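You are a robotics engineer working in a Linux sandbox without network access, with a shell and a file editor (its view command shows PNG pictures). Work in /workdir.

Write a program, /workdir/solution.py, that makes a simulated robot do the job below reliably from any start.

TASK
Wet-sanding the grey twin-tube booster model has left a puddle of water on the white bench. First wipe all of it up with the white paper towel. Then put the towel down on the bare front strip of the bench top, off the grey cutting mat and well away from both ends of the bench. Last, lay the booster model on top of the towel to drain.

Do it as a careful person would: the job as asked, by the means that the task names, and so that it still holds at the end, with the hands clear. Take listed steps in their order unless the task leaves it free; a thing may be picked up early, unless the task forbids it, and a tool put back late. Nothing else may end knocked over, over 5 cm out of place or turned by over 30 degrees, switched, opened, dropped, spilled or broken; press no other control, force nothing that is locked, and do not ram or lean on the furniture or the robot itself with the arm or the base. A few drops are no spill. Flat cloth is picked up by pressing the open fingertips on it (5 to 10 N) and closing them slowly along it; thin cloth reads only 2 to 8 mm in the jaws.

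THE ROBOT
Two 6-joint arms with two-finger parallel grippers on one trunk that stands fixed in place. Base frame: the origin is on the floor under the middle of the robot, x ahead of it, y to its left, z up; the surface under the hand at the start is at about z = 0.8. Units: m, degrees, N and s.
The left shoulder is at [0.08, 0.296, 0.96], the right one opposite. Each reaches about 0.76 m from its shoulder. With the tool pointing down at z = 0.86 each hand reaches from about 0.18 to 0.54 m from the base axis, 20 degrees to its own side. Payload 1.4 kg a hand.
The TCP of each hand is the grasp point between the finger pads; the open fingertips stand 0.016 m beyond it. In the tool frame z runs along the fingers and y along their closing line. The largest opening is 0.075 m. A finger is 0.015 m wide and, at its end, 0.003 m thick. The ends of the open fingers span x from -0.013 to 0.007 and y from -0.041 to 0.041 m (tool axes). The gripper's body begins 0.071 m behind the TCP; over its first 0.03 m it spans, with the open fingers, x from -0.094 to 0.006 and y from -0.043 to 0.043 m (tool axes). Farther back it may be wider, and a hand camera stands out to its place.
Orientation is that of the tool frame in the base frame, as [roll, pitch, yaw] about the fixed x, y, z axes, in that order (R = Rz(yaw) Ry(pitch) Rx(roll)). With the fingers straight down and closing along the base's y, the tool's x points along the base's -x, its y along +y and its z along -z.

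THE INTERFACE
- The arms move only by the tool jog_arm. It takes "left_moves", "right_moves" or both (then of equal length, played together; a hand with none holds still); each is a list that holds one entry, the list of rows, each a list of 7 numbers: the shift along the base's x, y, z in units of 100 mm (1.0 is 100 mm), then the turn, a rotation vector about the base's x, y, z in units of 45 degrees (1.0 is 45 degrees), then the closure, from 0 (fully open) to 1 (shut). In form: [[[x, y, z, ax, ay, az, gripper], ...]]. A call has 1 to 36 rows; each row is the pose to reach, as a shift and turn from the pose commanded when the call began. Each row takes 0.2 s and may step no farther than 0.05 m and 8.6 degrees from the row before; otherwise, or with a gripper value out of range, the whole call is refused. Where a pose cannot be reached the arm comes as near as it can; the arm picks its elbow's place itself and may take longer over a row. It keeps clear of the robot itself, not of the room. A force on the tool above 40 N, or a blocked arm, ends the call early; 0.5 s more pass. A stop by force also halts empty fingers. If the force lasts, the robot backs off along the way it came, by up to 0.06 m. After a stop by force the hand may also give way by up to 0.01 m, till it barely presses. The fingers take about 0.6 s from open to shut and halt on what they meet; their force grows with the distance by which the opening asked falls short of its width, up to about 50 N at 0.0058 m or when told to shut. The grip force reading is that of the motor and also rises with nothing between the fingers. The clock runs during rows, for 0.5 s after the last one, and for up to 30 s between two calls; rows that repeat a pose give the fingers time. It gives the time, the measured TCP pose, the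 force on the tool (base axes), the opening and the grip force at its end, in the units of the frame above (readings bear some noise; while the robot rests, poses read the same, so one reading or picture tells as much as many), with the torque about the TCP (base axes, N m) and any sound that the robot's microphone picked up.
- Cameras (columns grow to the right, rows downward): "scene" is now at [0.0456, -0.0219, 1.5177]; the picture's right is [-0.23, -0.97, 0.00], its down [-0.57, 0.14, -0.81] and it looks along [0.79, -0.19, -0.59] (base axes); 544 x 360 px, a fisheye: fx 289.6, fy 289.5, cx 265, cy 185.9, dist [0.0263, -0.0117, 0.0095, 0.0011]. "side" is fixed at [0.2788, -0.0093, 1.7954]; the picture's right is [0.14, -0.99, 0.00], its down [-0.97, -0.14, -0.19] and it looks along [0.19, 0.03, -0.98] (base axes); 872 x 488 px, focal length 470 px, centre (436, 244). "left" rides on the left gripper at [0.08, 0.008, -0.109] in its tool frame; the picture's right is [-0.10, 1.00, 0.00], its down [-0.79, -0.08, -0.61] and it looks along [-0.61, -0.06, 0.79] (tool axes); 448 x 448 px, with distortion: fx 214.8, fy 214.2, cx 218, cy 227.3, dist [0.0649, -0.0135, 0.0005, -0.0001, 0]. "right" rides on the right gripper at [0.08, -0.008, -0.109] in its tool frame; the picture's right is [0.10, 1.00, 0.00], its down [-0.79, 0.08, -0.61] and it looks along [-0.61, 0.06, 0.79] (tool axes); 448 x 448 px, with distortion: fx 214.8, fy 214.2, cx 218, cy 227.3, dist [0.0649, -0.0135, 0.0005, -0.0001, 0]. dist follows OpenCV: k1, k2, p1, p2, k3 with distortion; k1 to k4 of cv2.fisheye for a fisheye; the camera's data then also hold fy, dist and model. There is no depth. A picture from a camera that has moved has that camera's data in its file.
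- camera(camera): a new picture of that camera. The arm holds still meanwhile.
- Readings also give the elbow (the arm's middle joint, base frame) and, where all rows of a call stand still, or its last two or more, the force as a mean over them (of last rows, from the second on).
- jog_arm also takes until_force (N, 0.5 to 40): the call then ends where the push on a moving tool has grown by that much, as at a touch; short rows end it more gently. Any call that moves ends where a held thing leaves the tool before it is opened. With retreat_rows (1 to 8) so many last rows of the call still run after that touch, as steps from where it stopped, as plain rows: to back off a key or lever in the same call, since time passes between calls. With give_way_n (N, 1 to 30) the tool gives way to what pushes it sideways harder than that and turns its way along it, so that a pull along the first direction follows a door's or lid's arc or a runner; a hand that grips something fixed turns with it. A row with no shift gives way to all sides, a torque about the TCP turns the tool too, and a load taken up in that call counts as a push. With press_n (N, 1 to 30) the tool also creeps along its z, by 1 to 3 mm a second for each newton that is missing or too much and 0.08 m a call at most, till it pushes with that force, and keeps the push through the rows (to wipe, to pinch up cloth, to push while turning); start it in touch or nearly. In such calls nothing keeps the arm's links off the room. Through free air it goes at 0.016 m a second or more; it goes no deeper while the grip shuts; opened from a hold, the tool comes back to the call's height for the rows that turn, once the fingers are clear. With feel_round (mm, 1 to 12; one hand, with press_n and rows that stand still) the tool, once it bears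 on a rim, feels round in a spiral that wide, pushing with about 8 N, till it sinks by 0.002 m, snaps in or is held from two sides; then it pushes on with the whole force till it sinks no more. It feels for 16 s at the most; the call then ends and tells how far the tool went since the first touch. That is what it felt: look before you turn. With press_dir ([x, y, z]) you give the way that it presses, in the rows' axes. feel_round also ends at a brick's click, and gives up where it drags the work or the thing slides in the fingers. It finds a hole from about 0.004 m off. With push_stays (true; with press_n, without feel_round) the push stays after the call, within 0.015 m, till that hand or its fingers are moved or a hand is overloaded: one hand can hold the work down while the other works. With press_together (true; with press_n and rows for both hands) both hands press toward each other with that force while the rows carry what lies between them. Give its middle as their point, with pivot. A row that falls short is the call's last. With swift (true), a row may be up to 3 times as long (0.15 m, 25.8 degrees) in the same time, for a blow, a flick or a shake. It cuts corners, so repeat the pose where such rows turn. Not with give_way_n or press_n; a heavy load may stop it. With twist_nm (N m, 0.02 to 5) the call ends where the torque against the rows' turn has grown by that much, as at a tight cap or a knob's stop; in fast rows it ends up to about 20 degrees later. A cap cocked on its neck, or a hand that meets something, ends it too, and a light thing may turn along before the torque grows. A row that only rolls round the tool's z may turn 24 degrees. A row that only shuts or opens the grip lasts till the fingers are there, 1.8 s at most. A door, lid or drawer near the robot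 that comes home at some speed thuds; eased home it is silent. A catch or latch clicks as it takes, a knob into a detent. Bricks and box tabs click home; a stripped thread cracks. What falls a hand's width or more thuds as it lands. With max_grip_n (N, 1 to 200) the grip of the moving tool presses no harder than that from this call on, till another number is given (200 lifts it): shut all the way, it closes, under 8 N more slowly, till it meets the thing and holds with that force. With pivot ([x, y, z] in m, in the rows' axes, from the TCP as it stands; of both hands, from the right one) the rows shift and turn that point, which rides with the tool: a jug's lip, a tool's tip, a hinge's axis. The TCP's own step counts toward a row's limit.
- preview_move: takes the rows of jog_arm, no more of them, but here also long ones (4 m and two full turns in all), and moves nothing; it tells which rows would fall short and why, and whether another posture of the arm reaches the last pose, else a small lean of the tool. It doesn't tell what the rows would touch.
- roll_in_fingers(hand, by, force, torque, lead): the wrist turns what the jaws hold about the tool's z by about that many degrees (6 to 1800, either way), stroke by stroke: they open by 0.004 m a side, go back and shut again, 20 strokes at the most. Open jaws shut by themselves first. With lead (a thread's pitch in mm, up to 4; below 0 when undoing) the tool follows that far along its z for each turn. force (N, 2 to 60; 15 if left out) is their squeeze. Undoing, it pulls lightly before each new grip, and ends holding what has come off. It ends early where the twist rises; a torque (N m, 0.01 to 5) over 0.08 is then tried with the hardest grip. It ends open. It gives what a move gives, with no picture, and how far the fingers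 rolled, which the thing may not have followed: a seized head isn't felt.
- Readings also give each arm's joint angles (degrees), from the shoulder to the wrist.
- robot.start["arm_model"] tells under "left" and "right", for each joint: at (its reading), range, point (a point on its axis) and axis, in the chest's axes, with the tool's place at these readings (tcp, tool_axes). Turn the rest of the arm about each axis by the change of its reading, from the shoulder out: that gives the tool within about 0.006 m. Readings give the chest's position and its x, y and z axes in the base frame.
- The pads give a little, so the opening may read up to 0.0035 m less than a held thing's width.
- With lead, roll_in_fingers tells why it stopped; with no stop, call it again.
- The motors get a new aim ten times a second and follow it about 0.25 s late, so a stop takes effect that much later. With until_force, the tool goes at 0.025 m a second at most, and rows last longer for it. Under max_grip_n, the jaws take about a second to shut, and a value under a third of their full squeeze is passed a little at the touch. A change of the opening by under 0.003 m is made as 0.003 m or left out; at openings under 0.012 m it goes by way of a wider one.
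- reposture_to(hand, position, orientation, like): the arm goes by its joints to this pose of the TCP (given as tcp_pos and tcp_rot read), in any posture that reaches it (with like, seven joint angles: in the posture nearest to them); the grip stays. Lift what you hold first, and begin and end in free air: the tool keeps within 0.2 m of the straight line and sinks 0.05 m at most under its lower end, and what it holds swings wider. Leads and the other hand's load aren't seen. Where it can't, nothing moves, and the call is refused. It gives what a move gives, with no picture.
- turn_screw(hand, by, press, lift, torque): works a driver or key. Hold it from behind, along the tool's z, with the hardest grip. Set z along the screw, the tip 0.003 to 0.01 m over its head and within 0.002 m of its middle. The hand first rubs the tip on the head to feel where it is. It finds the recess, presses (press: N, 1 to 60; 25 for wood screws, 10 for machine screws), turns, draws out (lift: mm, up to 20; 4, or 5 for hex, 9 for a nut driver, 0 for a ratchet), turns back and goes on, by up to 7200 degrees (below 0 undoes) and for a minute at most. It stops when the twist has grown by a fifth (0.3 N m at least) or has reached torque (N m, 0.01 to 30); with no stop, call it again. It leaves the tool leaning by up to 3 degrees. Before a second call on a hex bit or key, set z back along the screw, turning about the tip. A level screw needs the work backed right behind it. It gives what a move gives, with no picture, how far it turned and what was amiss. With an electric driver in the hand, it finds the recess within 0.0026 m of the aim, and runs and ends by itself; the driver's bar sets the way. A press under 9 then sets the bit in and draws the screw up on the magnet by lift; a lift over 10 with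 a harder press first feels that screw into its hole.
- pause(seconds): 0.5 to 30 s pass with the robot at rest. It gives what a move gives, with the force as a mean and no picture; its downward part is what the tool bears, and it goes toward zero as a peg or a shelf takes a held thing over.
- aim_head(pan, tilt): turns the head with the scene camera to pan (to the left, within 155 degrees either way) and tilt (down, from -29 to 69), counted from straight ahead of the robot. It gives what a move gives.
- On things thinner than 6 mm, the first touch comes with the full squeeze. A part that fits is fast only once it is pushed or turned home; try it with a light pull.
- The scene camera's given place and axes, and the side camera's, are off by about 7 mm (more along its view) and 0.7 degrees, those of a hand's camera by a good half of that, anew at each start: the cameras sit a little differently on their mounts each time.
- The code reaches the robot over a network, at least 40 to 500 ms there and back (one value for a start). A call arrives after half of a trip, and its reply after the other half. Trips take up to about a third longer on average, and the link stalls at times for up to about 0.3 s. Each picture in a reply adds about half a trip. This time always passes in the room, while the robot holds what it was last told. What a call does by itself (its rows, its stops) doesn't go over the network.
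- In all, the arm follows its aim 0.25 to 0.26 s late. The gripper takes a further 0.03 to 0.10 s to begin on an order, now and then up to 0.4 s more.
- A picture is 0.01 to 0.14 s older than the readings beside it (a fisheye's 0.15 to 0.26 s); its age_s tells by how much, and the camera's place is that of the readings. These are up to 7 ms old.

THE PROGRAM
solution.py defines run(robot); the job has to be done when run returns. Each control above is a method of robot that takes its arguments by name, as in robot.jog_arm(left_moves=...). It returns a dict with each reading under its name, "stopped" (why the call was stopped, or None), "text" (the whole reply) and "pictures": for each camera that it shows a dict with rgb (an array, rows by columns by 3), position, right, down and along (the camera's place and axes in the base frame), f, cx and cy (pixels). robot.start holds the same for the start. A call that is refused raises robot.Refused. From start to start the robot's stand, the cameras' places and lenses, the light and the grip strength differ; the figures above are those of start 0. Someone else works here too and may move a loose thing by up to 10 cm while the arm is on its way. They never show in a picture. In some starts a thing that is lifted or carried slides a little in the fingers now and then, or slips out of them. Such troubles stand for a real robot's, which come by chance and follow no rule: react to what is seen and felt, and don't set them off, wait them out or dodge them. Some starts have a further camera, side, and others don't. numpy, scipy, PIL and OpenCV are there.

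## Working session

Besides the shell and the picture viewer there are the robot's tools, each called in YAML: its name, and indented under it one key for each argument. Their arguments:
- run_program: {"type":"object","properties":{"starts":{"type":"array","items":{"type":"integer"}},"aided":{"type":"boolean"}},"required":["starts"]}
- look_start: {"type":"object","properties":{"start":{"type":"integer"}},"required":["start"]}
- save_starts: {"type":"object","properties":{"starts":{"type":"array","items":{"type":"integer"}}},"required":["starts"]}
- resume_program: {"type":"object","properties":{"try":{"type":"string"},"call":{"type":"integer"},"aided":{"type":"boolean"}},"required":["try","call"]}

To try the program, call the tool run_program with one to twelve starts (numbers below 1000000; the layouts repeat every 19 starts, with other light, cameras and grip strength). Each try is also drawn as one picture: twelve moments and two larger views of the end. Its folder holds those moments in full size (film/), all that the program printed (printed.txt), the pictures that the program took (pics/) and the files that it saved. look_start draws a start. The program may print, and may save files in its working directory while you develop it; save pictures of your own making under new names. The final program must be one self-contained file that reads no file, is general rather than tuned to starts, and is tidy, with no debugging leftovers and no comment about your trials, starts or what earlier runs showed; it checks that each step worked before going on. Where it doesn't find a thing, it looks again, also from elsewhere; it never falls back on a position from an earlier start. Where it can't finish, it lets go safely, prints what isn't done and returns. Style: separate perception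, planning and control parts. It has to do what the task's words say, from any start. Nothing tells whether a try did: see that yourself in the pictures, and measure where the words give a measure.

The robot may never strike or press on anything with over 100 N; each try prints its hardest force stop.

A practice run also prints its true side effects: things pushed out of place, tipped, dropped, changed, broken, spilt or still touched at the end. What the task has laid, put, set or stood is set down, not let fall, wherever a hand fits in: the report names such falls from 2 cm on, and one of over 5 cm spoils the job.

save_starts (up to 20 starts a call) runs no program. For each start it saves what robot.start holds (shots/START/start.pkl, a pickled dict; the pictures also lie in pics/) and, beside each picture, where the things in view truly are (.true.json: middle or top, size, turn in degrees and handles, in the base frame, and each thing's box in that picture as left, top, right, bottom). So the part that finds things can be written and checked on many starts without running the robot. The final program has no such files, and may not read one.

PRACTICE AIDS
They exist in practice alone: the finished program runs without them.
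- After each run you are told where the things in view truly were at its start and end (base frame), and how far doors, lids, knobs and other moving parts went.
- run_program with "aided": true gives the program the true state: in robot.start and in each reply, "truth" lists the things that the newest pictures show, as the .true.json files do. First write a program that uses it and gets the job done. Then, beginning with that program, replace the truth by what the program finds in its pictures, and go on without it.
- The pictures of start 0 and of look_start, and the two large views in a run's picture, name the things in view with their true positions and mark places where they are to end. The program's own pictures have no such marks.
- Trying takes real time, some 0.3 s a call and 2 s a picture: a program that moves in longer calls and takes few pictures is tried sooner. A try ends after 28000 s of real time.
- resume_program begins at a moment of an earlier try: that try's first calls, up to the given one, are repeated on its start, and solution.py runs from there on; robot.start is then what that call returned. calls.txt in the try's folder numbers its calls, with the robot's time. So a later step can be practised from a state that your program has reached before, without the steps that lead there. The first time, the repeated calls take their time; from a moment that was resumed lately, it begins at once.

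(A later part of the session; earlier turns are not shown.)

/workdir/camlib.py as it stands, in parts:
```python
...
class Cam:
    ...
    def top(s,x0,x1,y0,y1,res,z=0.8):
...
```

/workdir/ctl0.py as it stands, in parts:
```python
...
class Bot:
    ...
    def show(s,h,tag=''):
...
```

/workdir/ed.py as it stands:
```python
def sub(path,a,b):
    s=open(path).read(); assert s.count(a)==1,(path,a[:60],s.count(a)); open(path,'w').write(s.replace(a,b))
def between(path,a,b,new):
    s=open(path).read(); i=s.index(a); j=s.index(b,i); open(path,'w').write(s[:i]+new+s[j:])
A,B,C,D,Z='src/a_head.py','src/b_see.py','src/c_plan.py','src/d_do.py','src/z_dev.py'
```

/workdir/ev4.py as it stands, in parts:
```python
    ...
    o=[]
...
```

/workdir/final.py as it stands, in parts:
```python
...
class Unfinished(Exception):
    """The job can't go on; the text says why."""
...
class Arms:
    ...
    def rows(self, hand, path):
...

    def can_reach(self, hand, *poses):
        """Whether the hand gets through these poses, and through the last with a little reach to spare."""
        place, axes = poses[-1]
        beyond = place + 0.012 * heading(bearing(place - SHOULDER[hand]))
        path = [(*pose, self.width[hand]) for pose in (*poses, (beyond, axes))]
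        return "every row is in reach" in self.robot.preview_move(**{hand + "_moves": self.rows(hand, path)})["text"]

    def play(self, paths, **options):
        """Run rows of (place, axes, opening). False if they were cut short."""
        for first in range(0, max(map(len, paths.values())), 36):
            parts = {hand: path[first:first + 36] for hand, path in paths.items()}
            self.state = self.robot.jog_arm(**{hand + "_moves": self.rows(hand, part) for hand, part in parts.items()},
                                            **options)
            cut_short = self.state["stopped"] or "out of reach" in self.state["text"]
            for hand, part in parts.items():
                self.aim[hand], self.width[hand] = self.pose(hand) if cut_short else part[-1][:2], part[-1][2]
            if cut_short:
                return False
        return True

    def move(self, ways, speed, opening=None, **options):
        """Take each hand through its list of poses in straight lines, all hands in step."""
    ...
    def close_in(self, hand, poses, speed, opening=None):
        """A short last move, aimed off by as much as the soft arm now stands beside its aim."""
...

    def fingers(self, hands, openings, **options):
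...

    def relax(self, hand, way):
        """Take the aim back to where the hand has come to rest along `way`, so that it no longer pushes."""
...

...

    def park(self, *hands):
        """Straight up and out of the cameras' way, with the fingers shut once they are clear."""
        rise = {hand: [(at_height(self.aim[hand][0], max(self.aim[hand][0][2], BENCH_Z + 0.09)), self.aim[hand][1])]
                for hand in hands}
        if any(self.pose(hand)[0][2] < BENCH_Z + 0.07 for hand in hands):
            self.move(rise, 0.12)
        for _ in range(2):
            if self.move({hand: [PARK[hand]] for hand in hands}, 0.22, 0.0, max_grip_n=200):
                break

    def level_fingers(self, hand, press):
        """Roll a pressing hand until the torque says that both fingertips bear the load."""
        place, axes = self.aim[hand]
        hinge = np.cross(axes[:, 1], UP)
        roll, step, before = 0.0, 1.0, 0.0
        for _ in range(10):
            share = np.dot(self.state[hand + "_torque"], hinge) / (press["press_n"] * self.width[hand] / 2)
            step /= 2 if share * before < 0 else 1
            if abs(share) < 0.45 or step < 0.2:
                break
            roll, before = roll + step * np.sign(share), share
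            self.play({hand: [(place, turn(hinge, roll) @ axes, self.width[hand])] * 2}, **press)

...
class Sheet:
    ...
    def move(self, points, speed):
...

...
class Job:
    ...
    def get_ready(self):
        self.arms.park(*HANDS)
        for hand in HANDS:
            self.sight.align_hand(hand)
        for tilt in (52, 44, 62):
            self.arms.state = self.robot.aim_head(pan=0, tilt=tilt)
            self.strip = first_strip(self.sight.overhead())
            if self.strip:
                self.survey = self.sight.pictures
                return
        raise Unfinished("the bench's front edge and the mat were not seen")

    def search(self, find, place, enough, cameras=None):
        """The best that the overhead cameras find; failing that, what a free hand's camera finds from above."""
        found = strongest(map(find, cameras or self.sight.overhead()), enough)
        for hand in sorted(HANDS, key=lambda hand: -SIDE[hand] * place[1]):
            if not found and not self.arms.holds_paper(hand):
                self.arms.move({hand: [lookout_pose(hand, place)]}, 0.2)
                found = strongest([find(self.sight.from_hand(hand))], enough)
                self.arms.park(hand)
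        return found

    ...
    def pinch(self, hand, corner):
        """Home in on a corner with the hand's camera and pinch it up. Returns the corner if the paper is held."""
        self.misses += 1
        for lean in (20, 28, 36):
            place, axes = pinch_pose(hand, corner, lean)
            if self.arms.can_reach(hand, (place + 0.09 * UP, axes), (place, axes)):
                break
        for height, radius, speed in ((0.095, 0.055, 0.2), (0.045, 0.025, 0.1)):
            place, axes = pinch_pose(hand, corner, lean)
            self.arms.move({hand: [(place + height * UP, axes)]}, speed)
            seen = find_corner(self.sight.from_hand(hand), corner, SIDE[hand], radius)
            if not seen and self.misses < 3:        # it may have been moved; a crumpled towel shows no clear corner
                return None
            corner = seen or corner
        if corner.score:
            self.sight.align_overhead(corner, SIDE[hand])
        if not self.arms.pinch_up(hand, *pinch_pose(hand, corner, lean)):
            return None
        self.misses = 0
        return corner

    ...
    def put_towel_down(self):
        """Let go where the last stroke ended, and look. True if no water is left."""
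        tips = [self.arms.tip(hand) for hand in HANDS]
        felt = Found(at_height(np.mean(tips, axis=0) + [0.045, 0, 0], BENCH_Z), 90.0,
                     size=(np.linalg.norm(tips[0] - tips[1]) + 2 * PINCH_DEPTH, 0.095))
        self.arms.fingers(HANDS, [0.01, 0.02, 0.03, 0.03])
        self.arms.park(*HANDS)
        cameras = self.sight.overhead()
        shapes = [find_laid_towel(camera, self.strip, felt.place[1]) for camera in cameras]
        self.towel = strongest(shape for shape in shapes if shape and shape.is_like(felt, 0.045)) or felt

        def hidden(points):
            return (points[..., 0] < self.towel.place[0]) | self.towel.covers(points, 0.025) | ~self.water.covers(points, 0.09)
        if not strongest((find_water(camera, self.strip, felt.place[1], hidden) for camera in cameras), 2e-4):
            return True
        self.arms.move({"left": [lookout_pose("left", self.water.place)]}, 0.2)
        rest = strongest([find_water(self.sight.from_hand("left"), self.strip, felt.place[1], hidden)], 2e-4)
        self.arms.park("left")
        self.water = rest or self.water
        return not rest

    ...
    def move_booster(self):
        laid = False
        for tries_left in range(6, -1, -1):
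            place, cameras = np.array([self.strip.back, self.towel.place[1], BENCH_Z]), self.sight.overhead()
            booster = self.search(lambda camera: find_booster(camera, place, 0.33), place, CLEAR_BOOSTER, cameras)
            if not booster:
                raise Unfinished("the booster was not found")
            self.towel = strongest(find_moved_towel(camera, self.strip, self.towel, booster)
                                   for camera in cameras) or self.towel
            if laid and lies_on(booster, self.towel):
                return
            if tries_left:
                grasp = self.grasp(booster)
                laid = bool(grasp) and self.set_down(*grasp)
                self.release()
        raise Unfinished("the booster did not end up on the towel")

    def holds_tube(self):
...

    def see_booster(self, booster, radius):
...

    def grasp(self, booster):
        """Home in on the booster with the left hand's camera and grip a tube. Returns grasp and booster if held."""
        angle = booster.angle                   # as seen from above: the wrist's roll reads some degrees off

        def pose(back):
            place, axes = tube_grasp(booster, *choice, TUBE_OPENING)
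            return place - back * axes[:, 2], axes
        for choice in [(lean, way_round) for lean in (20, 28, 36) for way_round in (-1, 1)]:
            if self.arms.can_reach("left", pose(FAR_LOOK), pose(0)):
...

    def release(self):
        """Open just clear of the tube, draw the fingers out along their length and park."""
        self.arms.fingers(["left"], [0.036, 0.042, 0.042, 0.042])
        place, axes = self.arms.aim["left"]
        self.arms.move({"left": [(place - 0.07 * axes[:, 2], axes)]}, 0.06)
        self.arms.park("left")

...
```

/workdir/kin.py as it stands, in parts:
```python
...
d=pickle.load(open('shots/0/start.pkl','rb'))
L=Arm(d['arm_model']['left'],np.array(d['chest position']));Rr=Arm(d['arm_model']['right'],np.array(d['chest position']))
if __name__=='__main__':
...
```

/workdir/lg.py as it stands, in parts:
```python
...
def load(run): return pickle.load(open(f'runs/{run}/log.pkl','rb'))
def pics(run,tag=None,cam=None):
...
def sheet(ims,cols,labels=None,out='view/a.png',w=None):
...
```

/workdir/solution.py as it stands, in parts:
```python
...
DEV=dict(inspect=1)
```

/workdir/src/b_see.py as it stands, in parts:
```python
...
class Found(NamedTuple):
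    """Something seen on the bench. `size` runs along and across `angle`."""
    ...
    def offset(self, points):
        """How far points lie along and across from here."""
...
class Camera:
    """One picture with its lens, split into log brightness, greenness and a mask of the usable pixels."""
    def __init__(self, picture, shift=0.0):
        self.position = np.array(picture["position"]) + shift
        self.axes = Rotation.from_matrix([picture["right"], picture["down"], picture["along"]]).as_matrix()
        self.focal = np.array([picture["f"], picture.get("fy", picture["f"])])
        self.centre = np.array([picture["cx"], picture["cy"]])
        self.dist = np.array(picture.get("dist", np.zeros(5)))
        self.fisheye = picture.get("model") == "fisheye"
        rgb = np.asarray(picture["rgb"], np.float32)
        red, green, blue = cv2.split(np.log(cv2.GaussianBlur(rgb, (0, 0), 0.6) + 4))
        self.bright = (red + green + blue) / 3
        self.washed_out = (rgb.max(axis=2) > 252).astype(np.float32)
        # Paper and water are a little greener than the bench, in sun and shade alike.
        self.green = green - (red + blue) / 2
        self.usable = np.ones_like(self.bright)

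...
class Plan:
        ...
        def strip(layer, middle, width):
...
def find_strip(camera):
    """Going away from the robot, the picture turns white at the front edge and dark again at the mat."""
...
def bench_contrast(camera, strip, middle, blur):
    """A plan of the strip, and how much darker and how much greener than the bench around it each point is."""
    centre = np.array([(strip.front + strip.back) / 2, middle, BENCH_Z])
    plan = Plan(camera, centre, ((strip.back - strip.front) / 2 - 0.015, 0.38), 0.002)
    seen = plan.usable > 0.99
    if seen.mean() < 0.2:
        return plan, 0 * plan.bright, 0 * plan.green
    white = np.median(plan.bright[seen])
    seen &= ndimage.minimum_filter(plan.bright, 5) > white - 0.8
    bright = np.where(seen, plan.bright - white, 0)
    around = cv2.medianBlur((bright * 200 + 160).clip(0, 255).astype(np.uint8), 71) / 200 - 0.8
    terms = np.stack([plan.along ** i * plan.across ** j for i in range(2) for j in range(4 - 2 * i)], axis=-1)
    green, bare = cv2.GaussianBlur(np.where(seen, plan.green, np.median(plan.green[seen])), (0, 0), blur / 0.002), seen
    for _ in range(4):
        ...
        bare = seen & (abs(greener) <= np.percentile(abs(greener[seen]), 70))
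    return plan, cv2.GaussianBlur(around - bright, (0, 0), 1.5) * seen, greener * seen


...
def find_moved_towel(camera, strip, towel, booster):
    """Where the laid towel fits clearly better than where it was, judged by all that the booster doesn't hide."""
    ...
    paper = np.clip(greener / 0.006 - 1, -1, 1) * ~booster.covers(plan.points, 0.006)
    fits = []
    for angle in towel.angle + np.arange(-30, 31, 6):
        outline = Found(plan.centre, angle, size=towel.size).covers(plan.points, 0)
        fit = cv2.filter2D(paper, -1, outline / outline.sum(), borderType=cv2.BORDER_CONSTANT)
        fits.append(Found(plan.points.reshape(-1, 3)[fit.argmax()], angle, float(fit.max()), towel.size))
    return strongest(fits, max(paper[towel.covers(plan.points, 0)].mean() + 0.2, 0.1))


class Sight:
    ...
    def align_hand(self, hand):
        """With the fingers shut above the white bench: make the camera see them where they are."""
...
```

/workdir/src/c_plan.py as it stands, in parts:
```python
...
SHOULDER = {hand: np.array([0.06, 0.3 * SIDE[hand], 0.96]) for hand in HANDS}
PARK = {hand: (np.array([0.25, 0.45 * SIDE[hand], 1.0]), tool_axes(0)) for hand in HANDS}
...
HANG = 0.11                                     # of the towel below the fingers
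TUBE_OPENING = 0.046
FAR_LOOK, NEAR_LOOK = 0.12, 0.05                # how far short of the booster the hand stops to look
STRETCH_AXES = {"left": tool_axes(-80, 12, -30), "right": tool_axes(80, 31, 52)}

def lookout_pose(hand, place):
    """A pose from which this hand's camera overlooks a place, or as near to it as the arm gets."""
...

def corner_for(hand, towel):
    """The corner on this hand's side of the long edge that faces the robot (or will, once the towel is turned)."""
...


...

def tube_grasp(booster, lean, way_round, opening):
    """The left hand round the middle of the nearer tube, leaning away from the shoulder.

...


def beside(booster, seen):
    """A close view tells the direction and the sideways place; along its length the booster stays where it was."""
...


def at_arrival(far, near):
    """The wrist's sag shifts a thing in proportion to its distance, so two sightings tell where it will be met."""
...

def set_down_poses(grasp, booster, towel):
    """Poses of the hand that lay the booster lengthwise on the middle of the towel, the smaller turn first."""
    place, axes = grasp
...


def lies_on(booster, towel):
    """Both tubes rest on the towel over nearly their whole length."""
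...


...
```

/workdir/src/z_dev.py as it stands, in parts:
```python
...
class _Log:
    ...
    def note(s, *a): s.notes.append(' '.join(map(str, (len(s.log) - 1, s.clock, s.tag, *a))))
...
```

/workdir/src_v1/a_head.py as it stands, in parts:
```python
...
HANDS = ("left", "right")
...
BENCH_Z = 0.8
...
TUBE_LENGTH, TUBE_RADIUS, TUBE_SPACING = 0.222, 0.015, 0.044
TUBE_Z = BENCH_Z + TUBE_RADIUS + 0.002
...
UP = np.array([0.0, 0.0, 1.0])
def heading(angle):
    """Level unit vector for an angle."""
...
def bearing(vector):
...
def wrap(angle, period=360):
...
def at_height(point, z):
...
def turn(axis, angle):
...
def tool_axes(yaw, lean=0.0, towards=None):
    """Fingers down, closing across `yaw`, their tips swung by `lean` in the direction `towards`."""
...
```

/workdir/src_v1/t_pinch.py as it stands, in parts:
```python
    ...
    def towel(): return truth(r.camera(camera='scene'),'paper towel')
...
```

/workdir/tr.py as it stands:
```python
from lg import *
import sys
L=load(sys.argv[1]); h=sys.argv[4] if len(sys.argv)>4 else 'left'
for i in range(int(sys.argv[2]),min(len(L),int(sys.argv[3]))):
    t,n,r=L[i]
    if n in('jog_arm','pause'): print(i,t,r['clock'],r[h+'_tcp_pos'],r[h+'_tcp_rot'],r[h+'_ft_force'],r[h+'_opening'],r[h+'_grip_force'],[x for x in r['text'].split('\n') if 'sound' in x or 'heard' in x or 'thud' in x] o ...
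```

View /workdir/view/a.png

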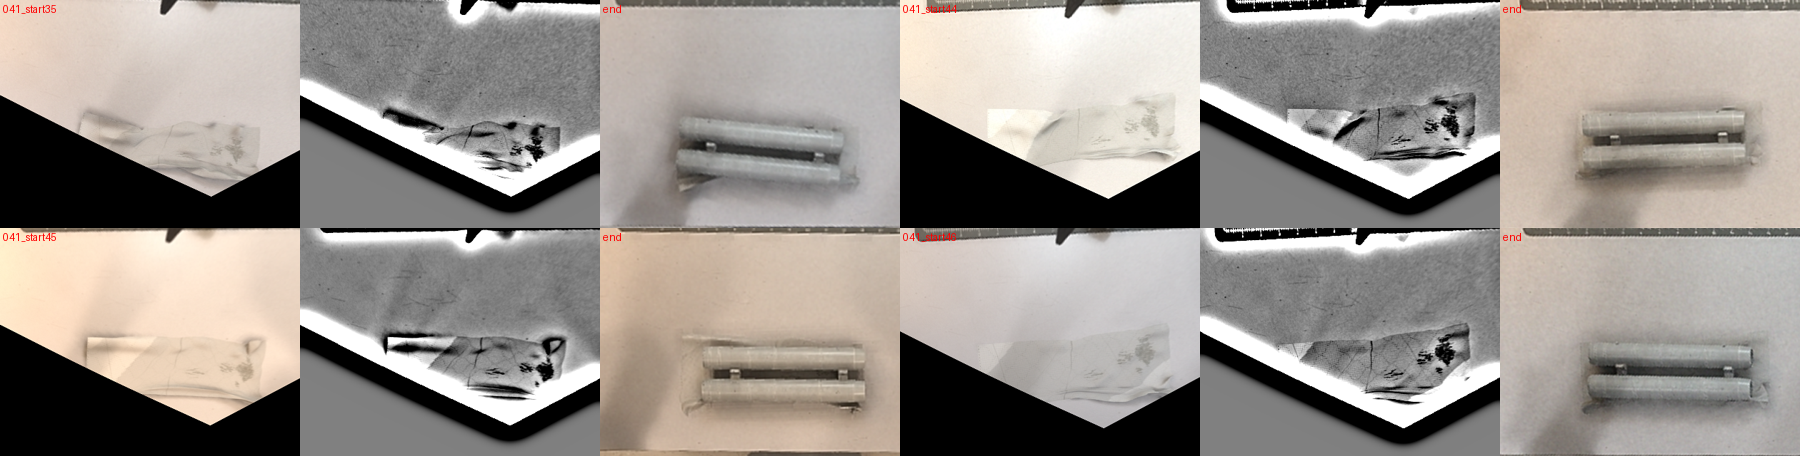

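```bash
cd /workdir && grep "towel (\|find_moved\|move_booster find_booster" runs/041_start45/notes.txt | cut -c1-200; python tr.py 041_start45 69 125; python - <<'E'
from lg import *
L=load('041_start45')
for i,(t,n,r) in enumerate(L):
    if n=='preview_move' and i>60: print(i,t,r['text'][:420].replace('\n',' | '))
for i in (75,88,94,95,116,118): print(i,L[i][2].get('left_joint angles'))
print([(j['range']) for j in L[0][2]['arm_model']['left']['joints']] if 'joints' in L[0][2]['arm_model']['left'] else L[0][2]['arm_model']['left'].keys())
E
```

```text
57 115.5 put_towel_down shifts {'scene': array([-1., -7.,  0.]), 'side': array([ -4., -12.,   0.])} towel (0.313,0.013) a86 s0.0219 [0.255 0.092]
62 120.6 move_booster find_booster scene (0.624,0.035) a55 s0.89 [0.222 0.074]
62 120.6 move_booster find_booster side (0.606,0.033) a54 s0.933 [0.222 0.074]
62 120.6 move_booster find_moved_towel scene None
62 120.6 move_booster find_moved_towel side None
81 151.6 move_booster find_booster scene (0.320,0.015) a83 s0.919 [0.222 0.074]
81 151.6 move_booster find_booster side (0.314,0.012) a85 s0.929 [0.222 0.074]
81 151.6 move_booster find_moved_towel scene (0.490,0.347) a56 s0.324 [0.255 0.092]
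81 151.6 move_booster find_moved_towel side None
102 178.9 move_booster find_booster scene (0.478,0.295) a30 s0.848 [0.222 0.074]
102 178.9 move_booster find_booster side (0.471,0.288) a30 s0.891 [0.222 0.074]
102 178.9 move_booster find_moved_towel scene (0.318,0.017) a86 s0.287 [0.255 0.092]
102 178.9 move_booster find_moved_towel side (0.316,0.007) a86 s0.42 [0.255 0.092]
124 208.5 move_booster find_booster scene (0.315,-0.005) a-91 s0.928 [0.222 0.074]
124 208.5 move_booster find_booster side (0.308,-0.009) a-90 s0.938 [0.222 0.074]
124 208.5 move_booster find_moved_towel scene None
124 208.5 move_booster find_moved_towel side None
70 grasp 132.6 [0.5857, 0.0479, 0.8313] [159.1, -0.2, 55.4] [12.2, -6.3, -0.1] 0.0456 0.0 
71 grasp 135.8 [0.5829, 0.0491, 0.8294] [159.7, -0.3, 55.2] [-0.9, -0.2, -0.1] 0.03 12.7 
72 set_down 137.3 [0.5773, 0.0523, 0.8638] [162.0, 0.0, 55.2] [-1.6, 2.0, -3.8] 0.03 13.5 
74 set_down 140.9 [0.2852, 0.0126, 0.8626] [160.8, -0.1, 85.1] [2.9, -4.6, -0.2] 0.03 13.1 
75 set_down 143.7 [0.2848, 0.0141, 0.826] [159.7, 0.7, 85.2] [0.5, -0.9, 6.4] 0.03 12.9 
76 set_down 144.7 [0.2849, 0.0159, 0.8278] [159.8, 0.2, 85.3] [-0.2, 0.6, -0.8] 0.03 13.7 
77 release 146.4 [0.2843, 0.0172, 0.8274] [160.0, -0.1, 85.3] [0.1, 0.7, -1.3] 0.042 0.0 
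78 release 148.2 [0.2598, 0.0218, 0.8906] [160.8, -0.5, 85.1] [0.3, 0.1, -3.2] 0.042 0.1 
79 release 151.6 [0.2525, 0.4504, 1.0032] [179.4, 0.0, -180.0] [-4.0, -3.3, -3.0] 0.0 43.3 
83 grasp 156.3 [0.2466, 0.0183, 0.9409] [160.4, 0.1, 85.6] [0.9, -0.3, 0.1] 0.0456 0.1 
85 grasp 158.0 [0.2785, 0.0111, 0.8804] [159.5, 0.5, 86.3] [0.1, -0.2, 1.3] 0.0456 0.1 
87 grasp 161.2 [0.2904, 0.0126, 0.8271] [159.6, 0.1, 87.7] [-5.2, 2.4, 12.2] 0.0456 0.1 
89 grasp 162.5 [0.2899, 0.0128, 0.8286] [159.6, 0.1, 87.7] [1.4, -1.9, -0.9] 0.0456 0.1 
90 grasp 165.4 [0.288, 0.0147, 0.8278] [160.0, -0.3, 87.9] [0.1, -0.4, 0.4] 0.0302 10.3 
91 set_down 167.0 [0.286, 0.0181, 0.8702] [160.6, -1.3, 88.0] [0.9, 0.6, -2.3] 0.0302 10.6 
94 set_down 171.5 [0.4706, 0.2786, 0.8724] [160.4, 1.1, -147.6] [-5.3, 1.0, -1.6] 0.03 9.0 
95 set_down 173.0 [0.4773, 0.2895, 0.8579] [160.8, 0.8, -142.0] [7.0, -1.5, 1.0] 0.03 9.2 
96 set_down 173.8 [0.4773, 0.2897, 0.8576] [160.7, 0.8, -142.0] [1.9, -0.9, 1.2] 0.03 9.1 
97 release 175.4 [0.4743, 0.2899, 0.8549] [160.3, 0.3, -142.0] [-3.4, 0.0, 0.0] 0.042 0.1 
98 release 176.1 [0.4734, 0.2897, 0.8559] [160.1, 0.1, -141.9] [-3.9, -0.5, -0.7] 0.042 0.0 
99 release 176.9 [0.4706, 0.2902, 0.8582] [160.3, 0.0, -141.8] [-2.6, 0.7, -2.6] 0.042 0.1 
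100 release 178.9 [0.2509, 0.452, 1.0037] [-179.2, -0.3, -179.1] [-1.2, -2.5, -4.4] 0.0 43.5 
105 grasp 182.0 [0.4358, 0.3502, 0.9462] [-159.9, 0.4, -149.3] [-1.1, -0.3, 0.5] 0.0454 0.0 
107 grasp 183.7 [0.4432, 0.3443, 0.8817] [-159.3, 1.4, -148.5] [0.3, 1.0, 1.2] 0.0454 0.1 
109 grasp 186.8 [0.4497, 0.3219, 0.8223] [-159.0, 1.0, -148.2] [-7.1, 0.1, 5.0] 0.0454 0.0 
111 grasp 187.9 [0.4431, 0.3219, 0.8241] [-159.5, -0.4, -148.2] [-2.2, -1.0, -1.3] 0.0454 0.1 
112 grasp 190.9 [0.4435, 0.3214, 0.8247] [-159.5, -0.4, -148.3] [1.2, 0.8, -0.7] 0.03 11.8 
113 set_down 192.5 [0.4417, 0.322, 0.8674] [-159.7, -1.0, -148.2] [-3.5, -2.0, -3.4] 0.03 11.9 
116 set_down 196.8 [0.3404, 0.0143, 0.8718] [-160.0, 1.2, 91.0] [-5.5, 5.8, -1.3] 0.0297 11.4 
117 set_down 199.9 [0.3367, 0.0067, 0.8233] [-160.2, 0.1, 86.7] [-1.4, 3.6, 5.5] 0.0297 12.1 
118 set_down 200.9 [0.336, 0.0054, 0.8258] [-160.3, 0.2, 86.4] [-6.6, 8.0, -2.2] 0.0297 11.9 
119 release 203.1 [0.3354, 0.0061, 0.8263] [-160.0, 0.1, 86.7] [0.1, -0.6, 0.7] 0.0417 0.0 
120 release 204.4 [0.3418, 0.0035, 0.8487] [-160.1, 0.1, 85.6] [5.7, -6.1, 0.8] 0.0417 0.1 
121 release 205.1 [0.3403, 0.0054, 0.849] [-159.7, -0.3, 85.6] [-1.3, 1.2, 0.1] 0.0417 0.0 
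122 release 208.5 [0.2526, 0.4523, 1.0007] [179.6, 0.4, -179.8] [-5.0, -4.2, -3.9] 0.0 44.0 
63 grasp every row is in reach
73 set_down every row is in reach
82 grasp every row is in reach
92 set_down left hand would fall short: row 1, 2, 3 (row 1: joint 6 at its end (1 is at the shoulder); short by 0.04 m and 3.0 degrees; no clear posture reaches the last pose from here; it does with the tool turned by [28.0, 8.0, 7.0] degrees about the base axes)
93 set_down left hand would fall short: row 1, 2, 3 (row 1: joint 4 at its end (1 is at the shoulder); short by 0.07 m and 27.0 degrees; no clear posture reaches the last pose from here; it does with the tool turned by [-8.0, -13.0, 0.0] degrees about the base axes)
103 grasp left hand would fall short: row 1, 2, 3 (row 1: joint 6 at its end (1 is at the shoulder); short by 0.062 m and 43.0 degrees; no clear posture reaches the last pose from here)
104 grasp every row is in reach
114 set_down left hand would fall short: row 1, 2, 3 (row 1: joint 6 at its end (1 is at the shoulder); short by 0.058 m and 9.0 degrees; no clear posture reaches the last pose from here)
115 set_down left hand would fall short: row 1 (row 1: joint 4 at its end (1 is at the shoulder); short by 0.013 m and 5.0 degrees; another posture of the arm reaches the last pose)
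75 [63.1, 26.6, 0.0, 111.1, 30.7, 106.8, -33.2]
88 None
94 [5.6, 56.2, 0.0, 48.6, 86.7, 106.0, 39.8]
95 [3.3, 59.9, 0.0, 44.9, 87.6, 104.9, 43.1]
116 [43.9, 54.5, 0.0, 52.2, 87.1, 75.2, -47.1]
118 [46.0, 58.4, 0.0, 55.4, 80.8, 76.7, -49.3]
dict_keys(['at', 'range', 'point', 'axis', 'slides', 'tcp', 'tool_axes'])
```

```bash
cd /workdir && python - <<'E'
from lg import *
import glob
exec(open('src/a_head.py').read()+open('src/b_see.py').read()+open('src/c_plan.py').read())
L=load('041_start45'); print(L[0][2]['arm_model']['left']['range'])
for d in sorted(glob.glob('runs/03[67]*')+glob.glob('runs/04*')):
    L=load(d[5:]); g=[r for t,n,r in L[1:] if t=='grasp' and n=='jog_arm']; s=[r for t,n,r in L[1:] if t=='set_down' and n=='jog_arm']
    print(d[5:],g[0]['left_joint angles'][4:],g[2]['left_joint angles'],g[2]['left_tcp_rot'][2],s[-1]['left_joint angles'][4:],[k for k in g[2] if 'allow' in k] and g[2][[k for k in g[2] if 'allow' in k][0]])
run='041_start45'; strip=find_strip(Camera(pics(run,None,'scene')[0][2])); p=pics(run,'move_booster','scene')[1][2]
plan,dk,g=bench_contrast(Camera(p),strip,0.013,0.006)
from camlib import Cam
sheet([np.clip(100+g[::-1,::-1]*6000,0,255).astype(np.uint8),Cam(p).top(0.21,0.49,-0.37,0.39,0.002)],2,w=600)
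E
```

```text
[[-148.0, 173.0], [-88.0, 118.0], [0.0, 0.0], [2.0, 175.0], [-88.0, 88.0], [2.0, 178.0], [-118.0, 118.0]]
036_start34 [53.1, 87.1, -98.5] [26.8, 56.0, 0.0, 60.4, 43.5, 86.6, -99.1] 53.4 [31.2, 108.9, -29.6] [10.0, -60.0]
037_start35 [53.9, 86.0, -102.0] [24.5, 52.5, 0.0, 60.9, 42.9, 85.9, -103.2] 51.8 [18.9, 115.5, -34.0] [10.0, -60.0]
037_start36 [51.1, 85.3, -103.8] [21.1, 52.8, 0.0, 67.2, 40.6, 85.6, -102.5] 55.6 [22.8, 106.6, -40.3] [10.0, -90.0]
037_start37 [51.4, 85.8, -101.9] [21.6, 50.4, 0.0, 72.0, 38.0, 85.4, -102.9] 54.7 [23.1, 106.4, -39.0] [10.0, -230.0]
037_start38 [50.3, 83.9, -107.4] [19.5, 48.3, 0.0, 73.7, 38.2, 84.8, -104.8] 54.8 [21.1, 106.1, -40.7] [10.0, -230.0]
037_start39 [56.6, 86.3, -99.9] [28.3, 57.5, 0.0, 57.3, 45.1, 86.6, -99.5] 51.7 [30.3, 107.2, -33.4] [10.0, -50.0]
037_start40 [48.9, 86.8, -101.4] [23.3, 51.3, 0.0, 69.2, 40.0, 87.1, -101.1] 55.3 [25.5, 106.8, -34.3] [10.0, -220.0]
040_start42 [56.0, 87.5, -98.1] [25.8, 58.8, 0.0, 55.3, 46.3, 84.3, -106.5] 46.8 [32.1, 109.3, -29.9] [10.0, -40.0]
041_start35 [56.2, 85.7, -102.5] [24.4, 52.7, 0.0, 65.6, 41.6, 85.8, -103.2] 51.8 [25.4, 106.4, -38.6] [10.0, -80.0]
041_start44 [51.5, 84.0, -107.0] [18.5, 47.4, 0.0, 77.0, 35.9, 84.8, -104.3] 56.3 [20.6, 106.6, -39.6] [10.0, -230.0]
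041_start45 [59.7, 87.9, -96.4] [29.5, 58.9, 0.0, 54.4, 46.1, 88.3, -94.8] 55.4 [80.8, 76.7, -49.3] [20.0, -40.0]
041_start46 [53.4, 85.4, -102.5] [24.2, 52.0, 0.0, 68.5, 39.3, 87.4, -98.4] 57.0 [26.4, 107.5, -32.6] [10.0, -220.0]
```

View /workdir/view/a.png

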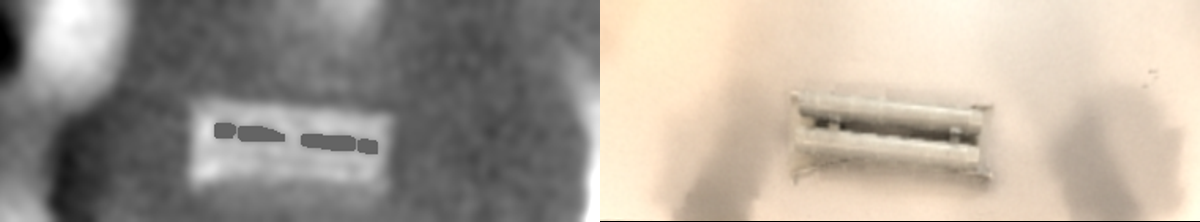

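```bash
cd /workdir && python - <<'E'
from ed import *
sub(B,"rgb.max(axis=2) > 252","rgb.max(axis=2) > 250")
sub(B,"* seen, greener * seen\n","* seen, greener * seen * (plan.washed_out < 0.5)\n")
sub(B,'''        fit = cv2.filter2D(paper, -1, outline / outline.sum(), borderType=cv2.BORDER_CONSTANT)
''','''        fit = (cv2.filter2D(paper + 1, -1, outline / outline.sum(), borderType=cv2.BORDER_CONSTANT) - 1) * nearby
''')
sub(B,'''    fits = []
''','''    nearby, fits = np.hypot(*towel.offset(plan.points)) < 0.12, []
''')
between(C,'def tube_grasp','def beside','''class TubeGrip(NamedTuple):
    """The left hand round the middle of the nearer tube, leaning away from the shoulder, one way round or the other."""
    lean: float
    way_round: int

    def pose(self, booster, back=0.0, opening=TUBE_OPENING):
        """`back` short of the grip. While the fingers are open, the farther one is in line with the gap."""
        outward = bearing(booster.place - SHOULDER["left"])
        across = outward + wrap(booster.angle + 90 - outward, 180)
        axes = tool_axes(across + 90 * self.way_round, self.lean, across)
        aside = max(opening / 2 + 0.0015 - TUBE_SPACING / 2 * np.cos(np.radians(self.lean)), 0)
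        tube = booster.place - TUBE_SPACING / 2 * heading(across)
        return tube - (back + 0.003 + self.lean / 4000) * axes[:, 2] + self.way_round * aside * axes[:, 1], axes

    def carried(self, booster, target, by):
        """The pose that puts the booster on the target's middle, turned `by` so many degrees."""
        place, axes = self.pose(booster, opening=0)
        middle = at_height(target.place, TUBE_Z) - [0.005, 0, 0]    # the soft arm creeps outward as it touches down
        return middle + turn(UP, by) @ (place - booster.place), turn(UP, by) @ axes


def carries(booster, towel, strip):
    """Grips, targets and turns that bring the booster lengthwise onto the towel, the best first.

    The last ones only bring it to the bare strip, from where the wrist can take it the other way round."""
    halfway = Found(np.array([strip.back - 0.065, 0.25, BENCH_Z]), 90.0)
    for target in (towel, halfway):
        least = wrap(target.angle - booster.angle, 180)
        for lean in (20, 28, 36, 8):
            for way_round in (-1, 1):
                for by in (least, wrap(least + 180)):
                    yield TubeGrip(lean, way_round), target, by


''')
between(C,'def set_down_poses','def lies_on','')
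sub(C,'TUBE_OPENING = 0.046\n','TUBE_OPENING = 0.046\nCARRY = 0.04 * UP\n')
between(D,'    def can_reach(','    def play(','''    def can_reach(self, hand, *poses):
        path = [(*pose, self.width[hand]) for pose in poses]
        return "every row is in reach" in self.robot.preview_move(**{hand + "_moves": self.rows(hand, path)})["text"]

''')
sub(D,'self.arms.can_reach(hand, (place + 0.09 * UP, axes), (place, axes))','self.arms.can_reach(hand, (place + 0.09 * UP, axes), farther(hand, place, axes))')
sub(C,'''def corner_for(''','''def farther(hand, place, axes):
    """The same pose a little farther from the shoulder, to see whether there is reach to spare."""
    return place + 0.012 * heading(bearing(place - SHOULDER[hand])), axes


def corner_for(''')
between(D,'    def park(','    def level_fingers','''    def park(self, *hands):
        """Straight up and out of the cameras' way."""
        rise = {hand: [(at_height(self.aim[hand][0], max(self.aim[hand][0][2], BENCH_Z + 0.09)), self.aim[hand][1])]
                for hand in hands}
        if any(self.pose(hand)[0][2] < BENCH_Z + 0.07 for hand in hands):
            self.move(rise, 0.12)
        for _ in range(2):
            if self.move({hand: [PARK[hand]] for hand in hands}, 0.22):
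                break

''')
sub(D,'''        self.arms.park(*HANDS)
        for hand in HANDS:
            self.sight.align_hand(hand)''','''        self.arms.park(*HANDS)
        self.arms.fingers(HANDS, [0] * 3)
        for hand in HANDS:
            self.sight.align_hand(hand)''')
sub(D,'self.arms.move({hand: [lookout_pose(hand, place)]}, 0.2)','self.arms.move({hand: [lookout_pose(hand, place)]}, 0.2, 0.0)')
sub(D,'self.arms.move({"left": [lookout_pose("left", self.water.place)]}, 0.2)','self.arms.move({"left": [lookout_pose("left", self.water.place)]}, 0.2, 0.0)')
sub(D,'self.arms.move({hand: [(place + height * UP, axes)]}, speed)','self.arms.move({hand: [(place + height * UP, axes)]}, speed, 0.0)')
sub(D,'''                grasp = self.grasp(booster)
                laid = bool(grasp) and self.set_down(*grasp)
''','''                grip, target, by = self.choose_carry(booster)
                booster = self.grasp(booster, grip)
                laid = bool(booster) and self.set_down(*grip.carried(booster, target, by))
''')
between(D,'    def grasp(self, booster):','    def release(self):','''    def choose_carry(self, booster):
        """The first carry that the arm can do from end to end, with room for what a closer look may show."""
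        for grip, target, by in carries(booster, self.towel, self.strip):
            looks = [grip.pose(booster._replace(angle=booster.angle + change), FAR_LOOK) for change in (-8, 8)]
            (start, start_axes), (end, end_axes) = grip.pose(booster), grip.carried(booster, target, by)
            if self.arms.can_reach("left", *looks, farther("left", start, start_axes), (start + CARRY, start_axes),
                                   (end + CARRY, end_axes), (end, end_axes), (end - 0.07 * end_axes[:, 2], end_axes)):
                return grip, target, by
        raise Unfinished("the booster lies out of reach")

    def grasp(self, booster, grip):
        """Home in with the left hand's camera and grip a tube. Returns where the booster was, if it is held."""
        self.arms.move({"left": [grip.pose(booster, FAR_LOOK)]}, 0.2, TUBE_OPENING)
        far = self.see_booster(booster, 0.04)
        if not far:
            return None
        self.arms.move({"left": [grip.pose(far, NEAR_LOOK)]}, 0.08)
        near = self.see_booster(far, 0.02)
        if not near:
            return None
        booster = at_arrival(far, near)
        for _ in range(3):
            self.arms.close_in("left", [grip.pose(booster, 0.9 * NEAR_LOOK), grip.pose(booster, -0.008)], 0.03)
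            booster = self.see_booster(booster, 0.025)
            if not booster:
                return None
            place, axes = grip.pose(booster)
            _, sideways, short = (place - self.arms.pose("left")[0]) @ axes
            if DEV: self.robot.note('miss', round(sideways, 4), round(short, 4))
            if abs(sideways) < 0.007 and short < 0.025:         # else a fingertip stands on a tube
                self.arms.relax("left", axes[:, 2])
                self.arms.fingers(["left"], [0] * 7, max_grip_n=15)
                return booster if self.holds_tube() else None
            self.arms.move({"left": [grip.pose(booster, 1.6 * NEAR_LOOK), grip.pose(booster, NEAR_LOOK)]}, 0.06)
        return None

    def set_down(self, place, axes):
        """Carry the booster low over the bench and lower it until it rests. False if it slipped out."""
        start, start_axes = self.arms.aim["left"]
        self.arms.move({"left": [(start + 1.2 * CARRY, start_axes)]}, 0.06)
        if self.holds_tube():
            self.arms.move({"left": [(place + CARRY, axes)]}, 0.1)
        if self.holds_tube():
            self.arms.close_in("left", [(place - 0.016 * UP, axes)], 0.025)
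            self.arms.relax("left", -UP)
        return self.holds_tube()

''')
E
cat > ev5.py <<'E'
from lg import *
exec(open('src/a_head.py').read()+open('src/b_see.py').read()+open('src/c_plan.py').read())
run='041_start45'; strip=find_strip(Camera(pics(run,None,'scene')[0][2])); p=pics(run,'move_booster','scene')[1][2]
plan,dk,g=bench_contrast(Camera(p),strip,0.013,0.006)
print(find_moved_towel(Camera(p),strip,Found(np.array([.313,.013,.8]),86,size=(.255,.092)),Found(np.array([.314,.012,.8]),85,size=(.222,.074))))
sheet([np.clip(100+g[::-1,::-1]*6000,0,255).astype(np.uint8)],1,w=600)
E
python ev5.py; python ev4.py | cut -c1-150
```

```text
None
34 scene - - - - moved: [0 2]/0/0.25 [0 4]/0/0.28 side - - - - moved: [0 2]/0/0.24 [0 4]/0/0.27
35 scene - - - - moved: [ 0 -6]/0/0.23 [ 2 -6]/0/0.26 side - - - - moved: [ 0 -2]/0/0.29 [0 0]/0/0.27
36 scene - - - - moved: - [-1  4]/0/0.22 side - - - - moved: [ 2 -2]/0/0.19 [0 4]/0/0.26
37 scene - - - - moved: [-1 -2]/0/0.19 [ 1 -2]/0/0.26 side - - - - moved: [-2 -4]/0/0.25 [ 0 -4]/0/0.26
38 scene - - - - moved: - [1 6]/0/0.20 side - - - - moved: - [-1  2]/0/0.21
39 scene - - - - moved: - [0 4]/0/0.24 side - - - - moved: [2 0]/0/0.19 [0 4]/0/0.26
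40 scene - - - - moved: - - side - - - [ 1 -4]/0/0.67 moved: [ 3 -4]/0/0.21 [-1 -2]/0/0.25
42 scene - - - - moved: - [ 2 10]/0/0.18 side - - - - moved: - [-1  6]/0/0.23
```

View /workdir/view/a.png

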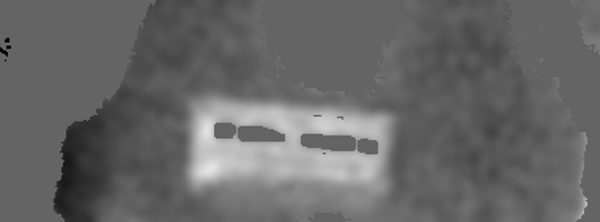

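```bash
cd /workdir && ls && cat mk2.sh && cat src/a_head.py && wc -l src/*.py
```

```text
bst.py
camlib.py
crops.py
ctl0.py
dump.py
ed.py
ev.py
ev2.py
ev3.py
ev4.py
ev5.py
expo.py
final.py
insp.py
kin.py
lg.py
mid.py
mk.sh
mk2.sh
mont.py
pics
plate.py
probe_lib.py
runs
shots
solution.py
src
src_v1
start0
t.py
t_run.py
tilt.py
tops.py
tr.py
view
vp.py
vw.py
xv.py
cat src/a_head.py src/b_see.py src/c_plan.py src/d_do.py > final.py
if [ "$1" = final ]; then cp final.py solution.py; else (cat final.py src/z_dev.py; [ -n "$2" ] && cat src/$2.py; echo "DEV=dict($1)") > solution.py; fi
python -m pyflakes final.py 2>/dev/null; python -c "import ast;ast.parse(open('solution.py').read())"
"""Wipe up the puddle with the paper towel, put the towel down on the front strip and lay the booster on it.

The right hand pinches one corner of the towel and tows it off the mat, the left hand pinches the next corner.
Stretched between them, the towel is drawn over the puddle and back, and stays where the last stroke ends.
One hand then carries the booster over by one of its tubes. Lengths are in metres, angles in degrees.
"""
from typing import NamedTuple

import cv2
import numpy as np
from scipy import ndimage
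from scipy.spatial.transform import Rotation

HANDS = ("left", "right")
SIDE = {"left": 1, "right": -1}
BENCH_Z = 0.8
TOWEL_LENGTH, TOWEL_WIDTH = 0.28, 0.155
TUBE_LENGTH, TUBE_RADIUS, TUBE_SPACING = 0.222, 0.015, 0.044
TUBE_Z = BENCH_Z + TUBE_RADIUS + 0.002
MAX_OPENING = 0.075
FINGERTIP = np.array([0.007, 0.0, 0.016])       # the edge of the fingertips that a leaning hand rests on
UP = np.array([0.0, 0.0, 1.0])


def heading(angle):
    """Level unit vector for an angle."""
    return np.array([np.cos(np.radians(angle)), np.sin(np.radians(angle)), 0.0])


def bearing(vector):
    return np.degrees(np.arctan2(vector[1], vector[0]))


def wrap(angle, period=360):
    return (angle + period / 2) % period - period / 2


def at_height(point, z):
    return np.array([point[0], point[1], z])


def level(vector):
    return at_height(vector, 0.0)


def turn(axis, angle):
    return Rotation.from_rotvec(np.radians(angle) * axis).as_matrix()


def tool_axes(yaw, lean=0.0, towards=None):
    """Fingers down, closing across `yaw`, their tips swung by `lean` in the direction `towards`."""
    hinge = heading((yaw if towards is None else towards) - 90)
    return turn(hinge, lean) @ turn(UP, yaw) @ np.diag([-1.0, 1.0, -1.0])


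   55 src/a_head.py
  321 src/b_see.py
  177 src/c_plan.py
  438 src/d_do.py
  129 src/t_aided.py
   55 src/t_base.py
   35 src/t_exp.py
   34 src/t_exp2.py
   41 src/t_head.py
   82 src/t_job.py
   33 src/t_pinch.py
   31 src/t_pinch2.py
   30 src/t_pinch_full.py
   40 src/t_tilt.py
    7 src/x_boo.py
   24 src/x_wipe.py
   53 src/z_dev.py
 1585 total
```

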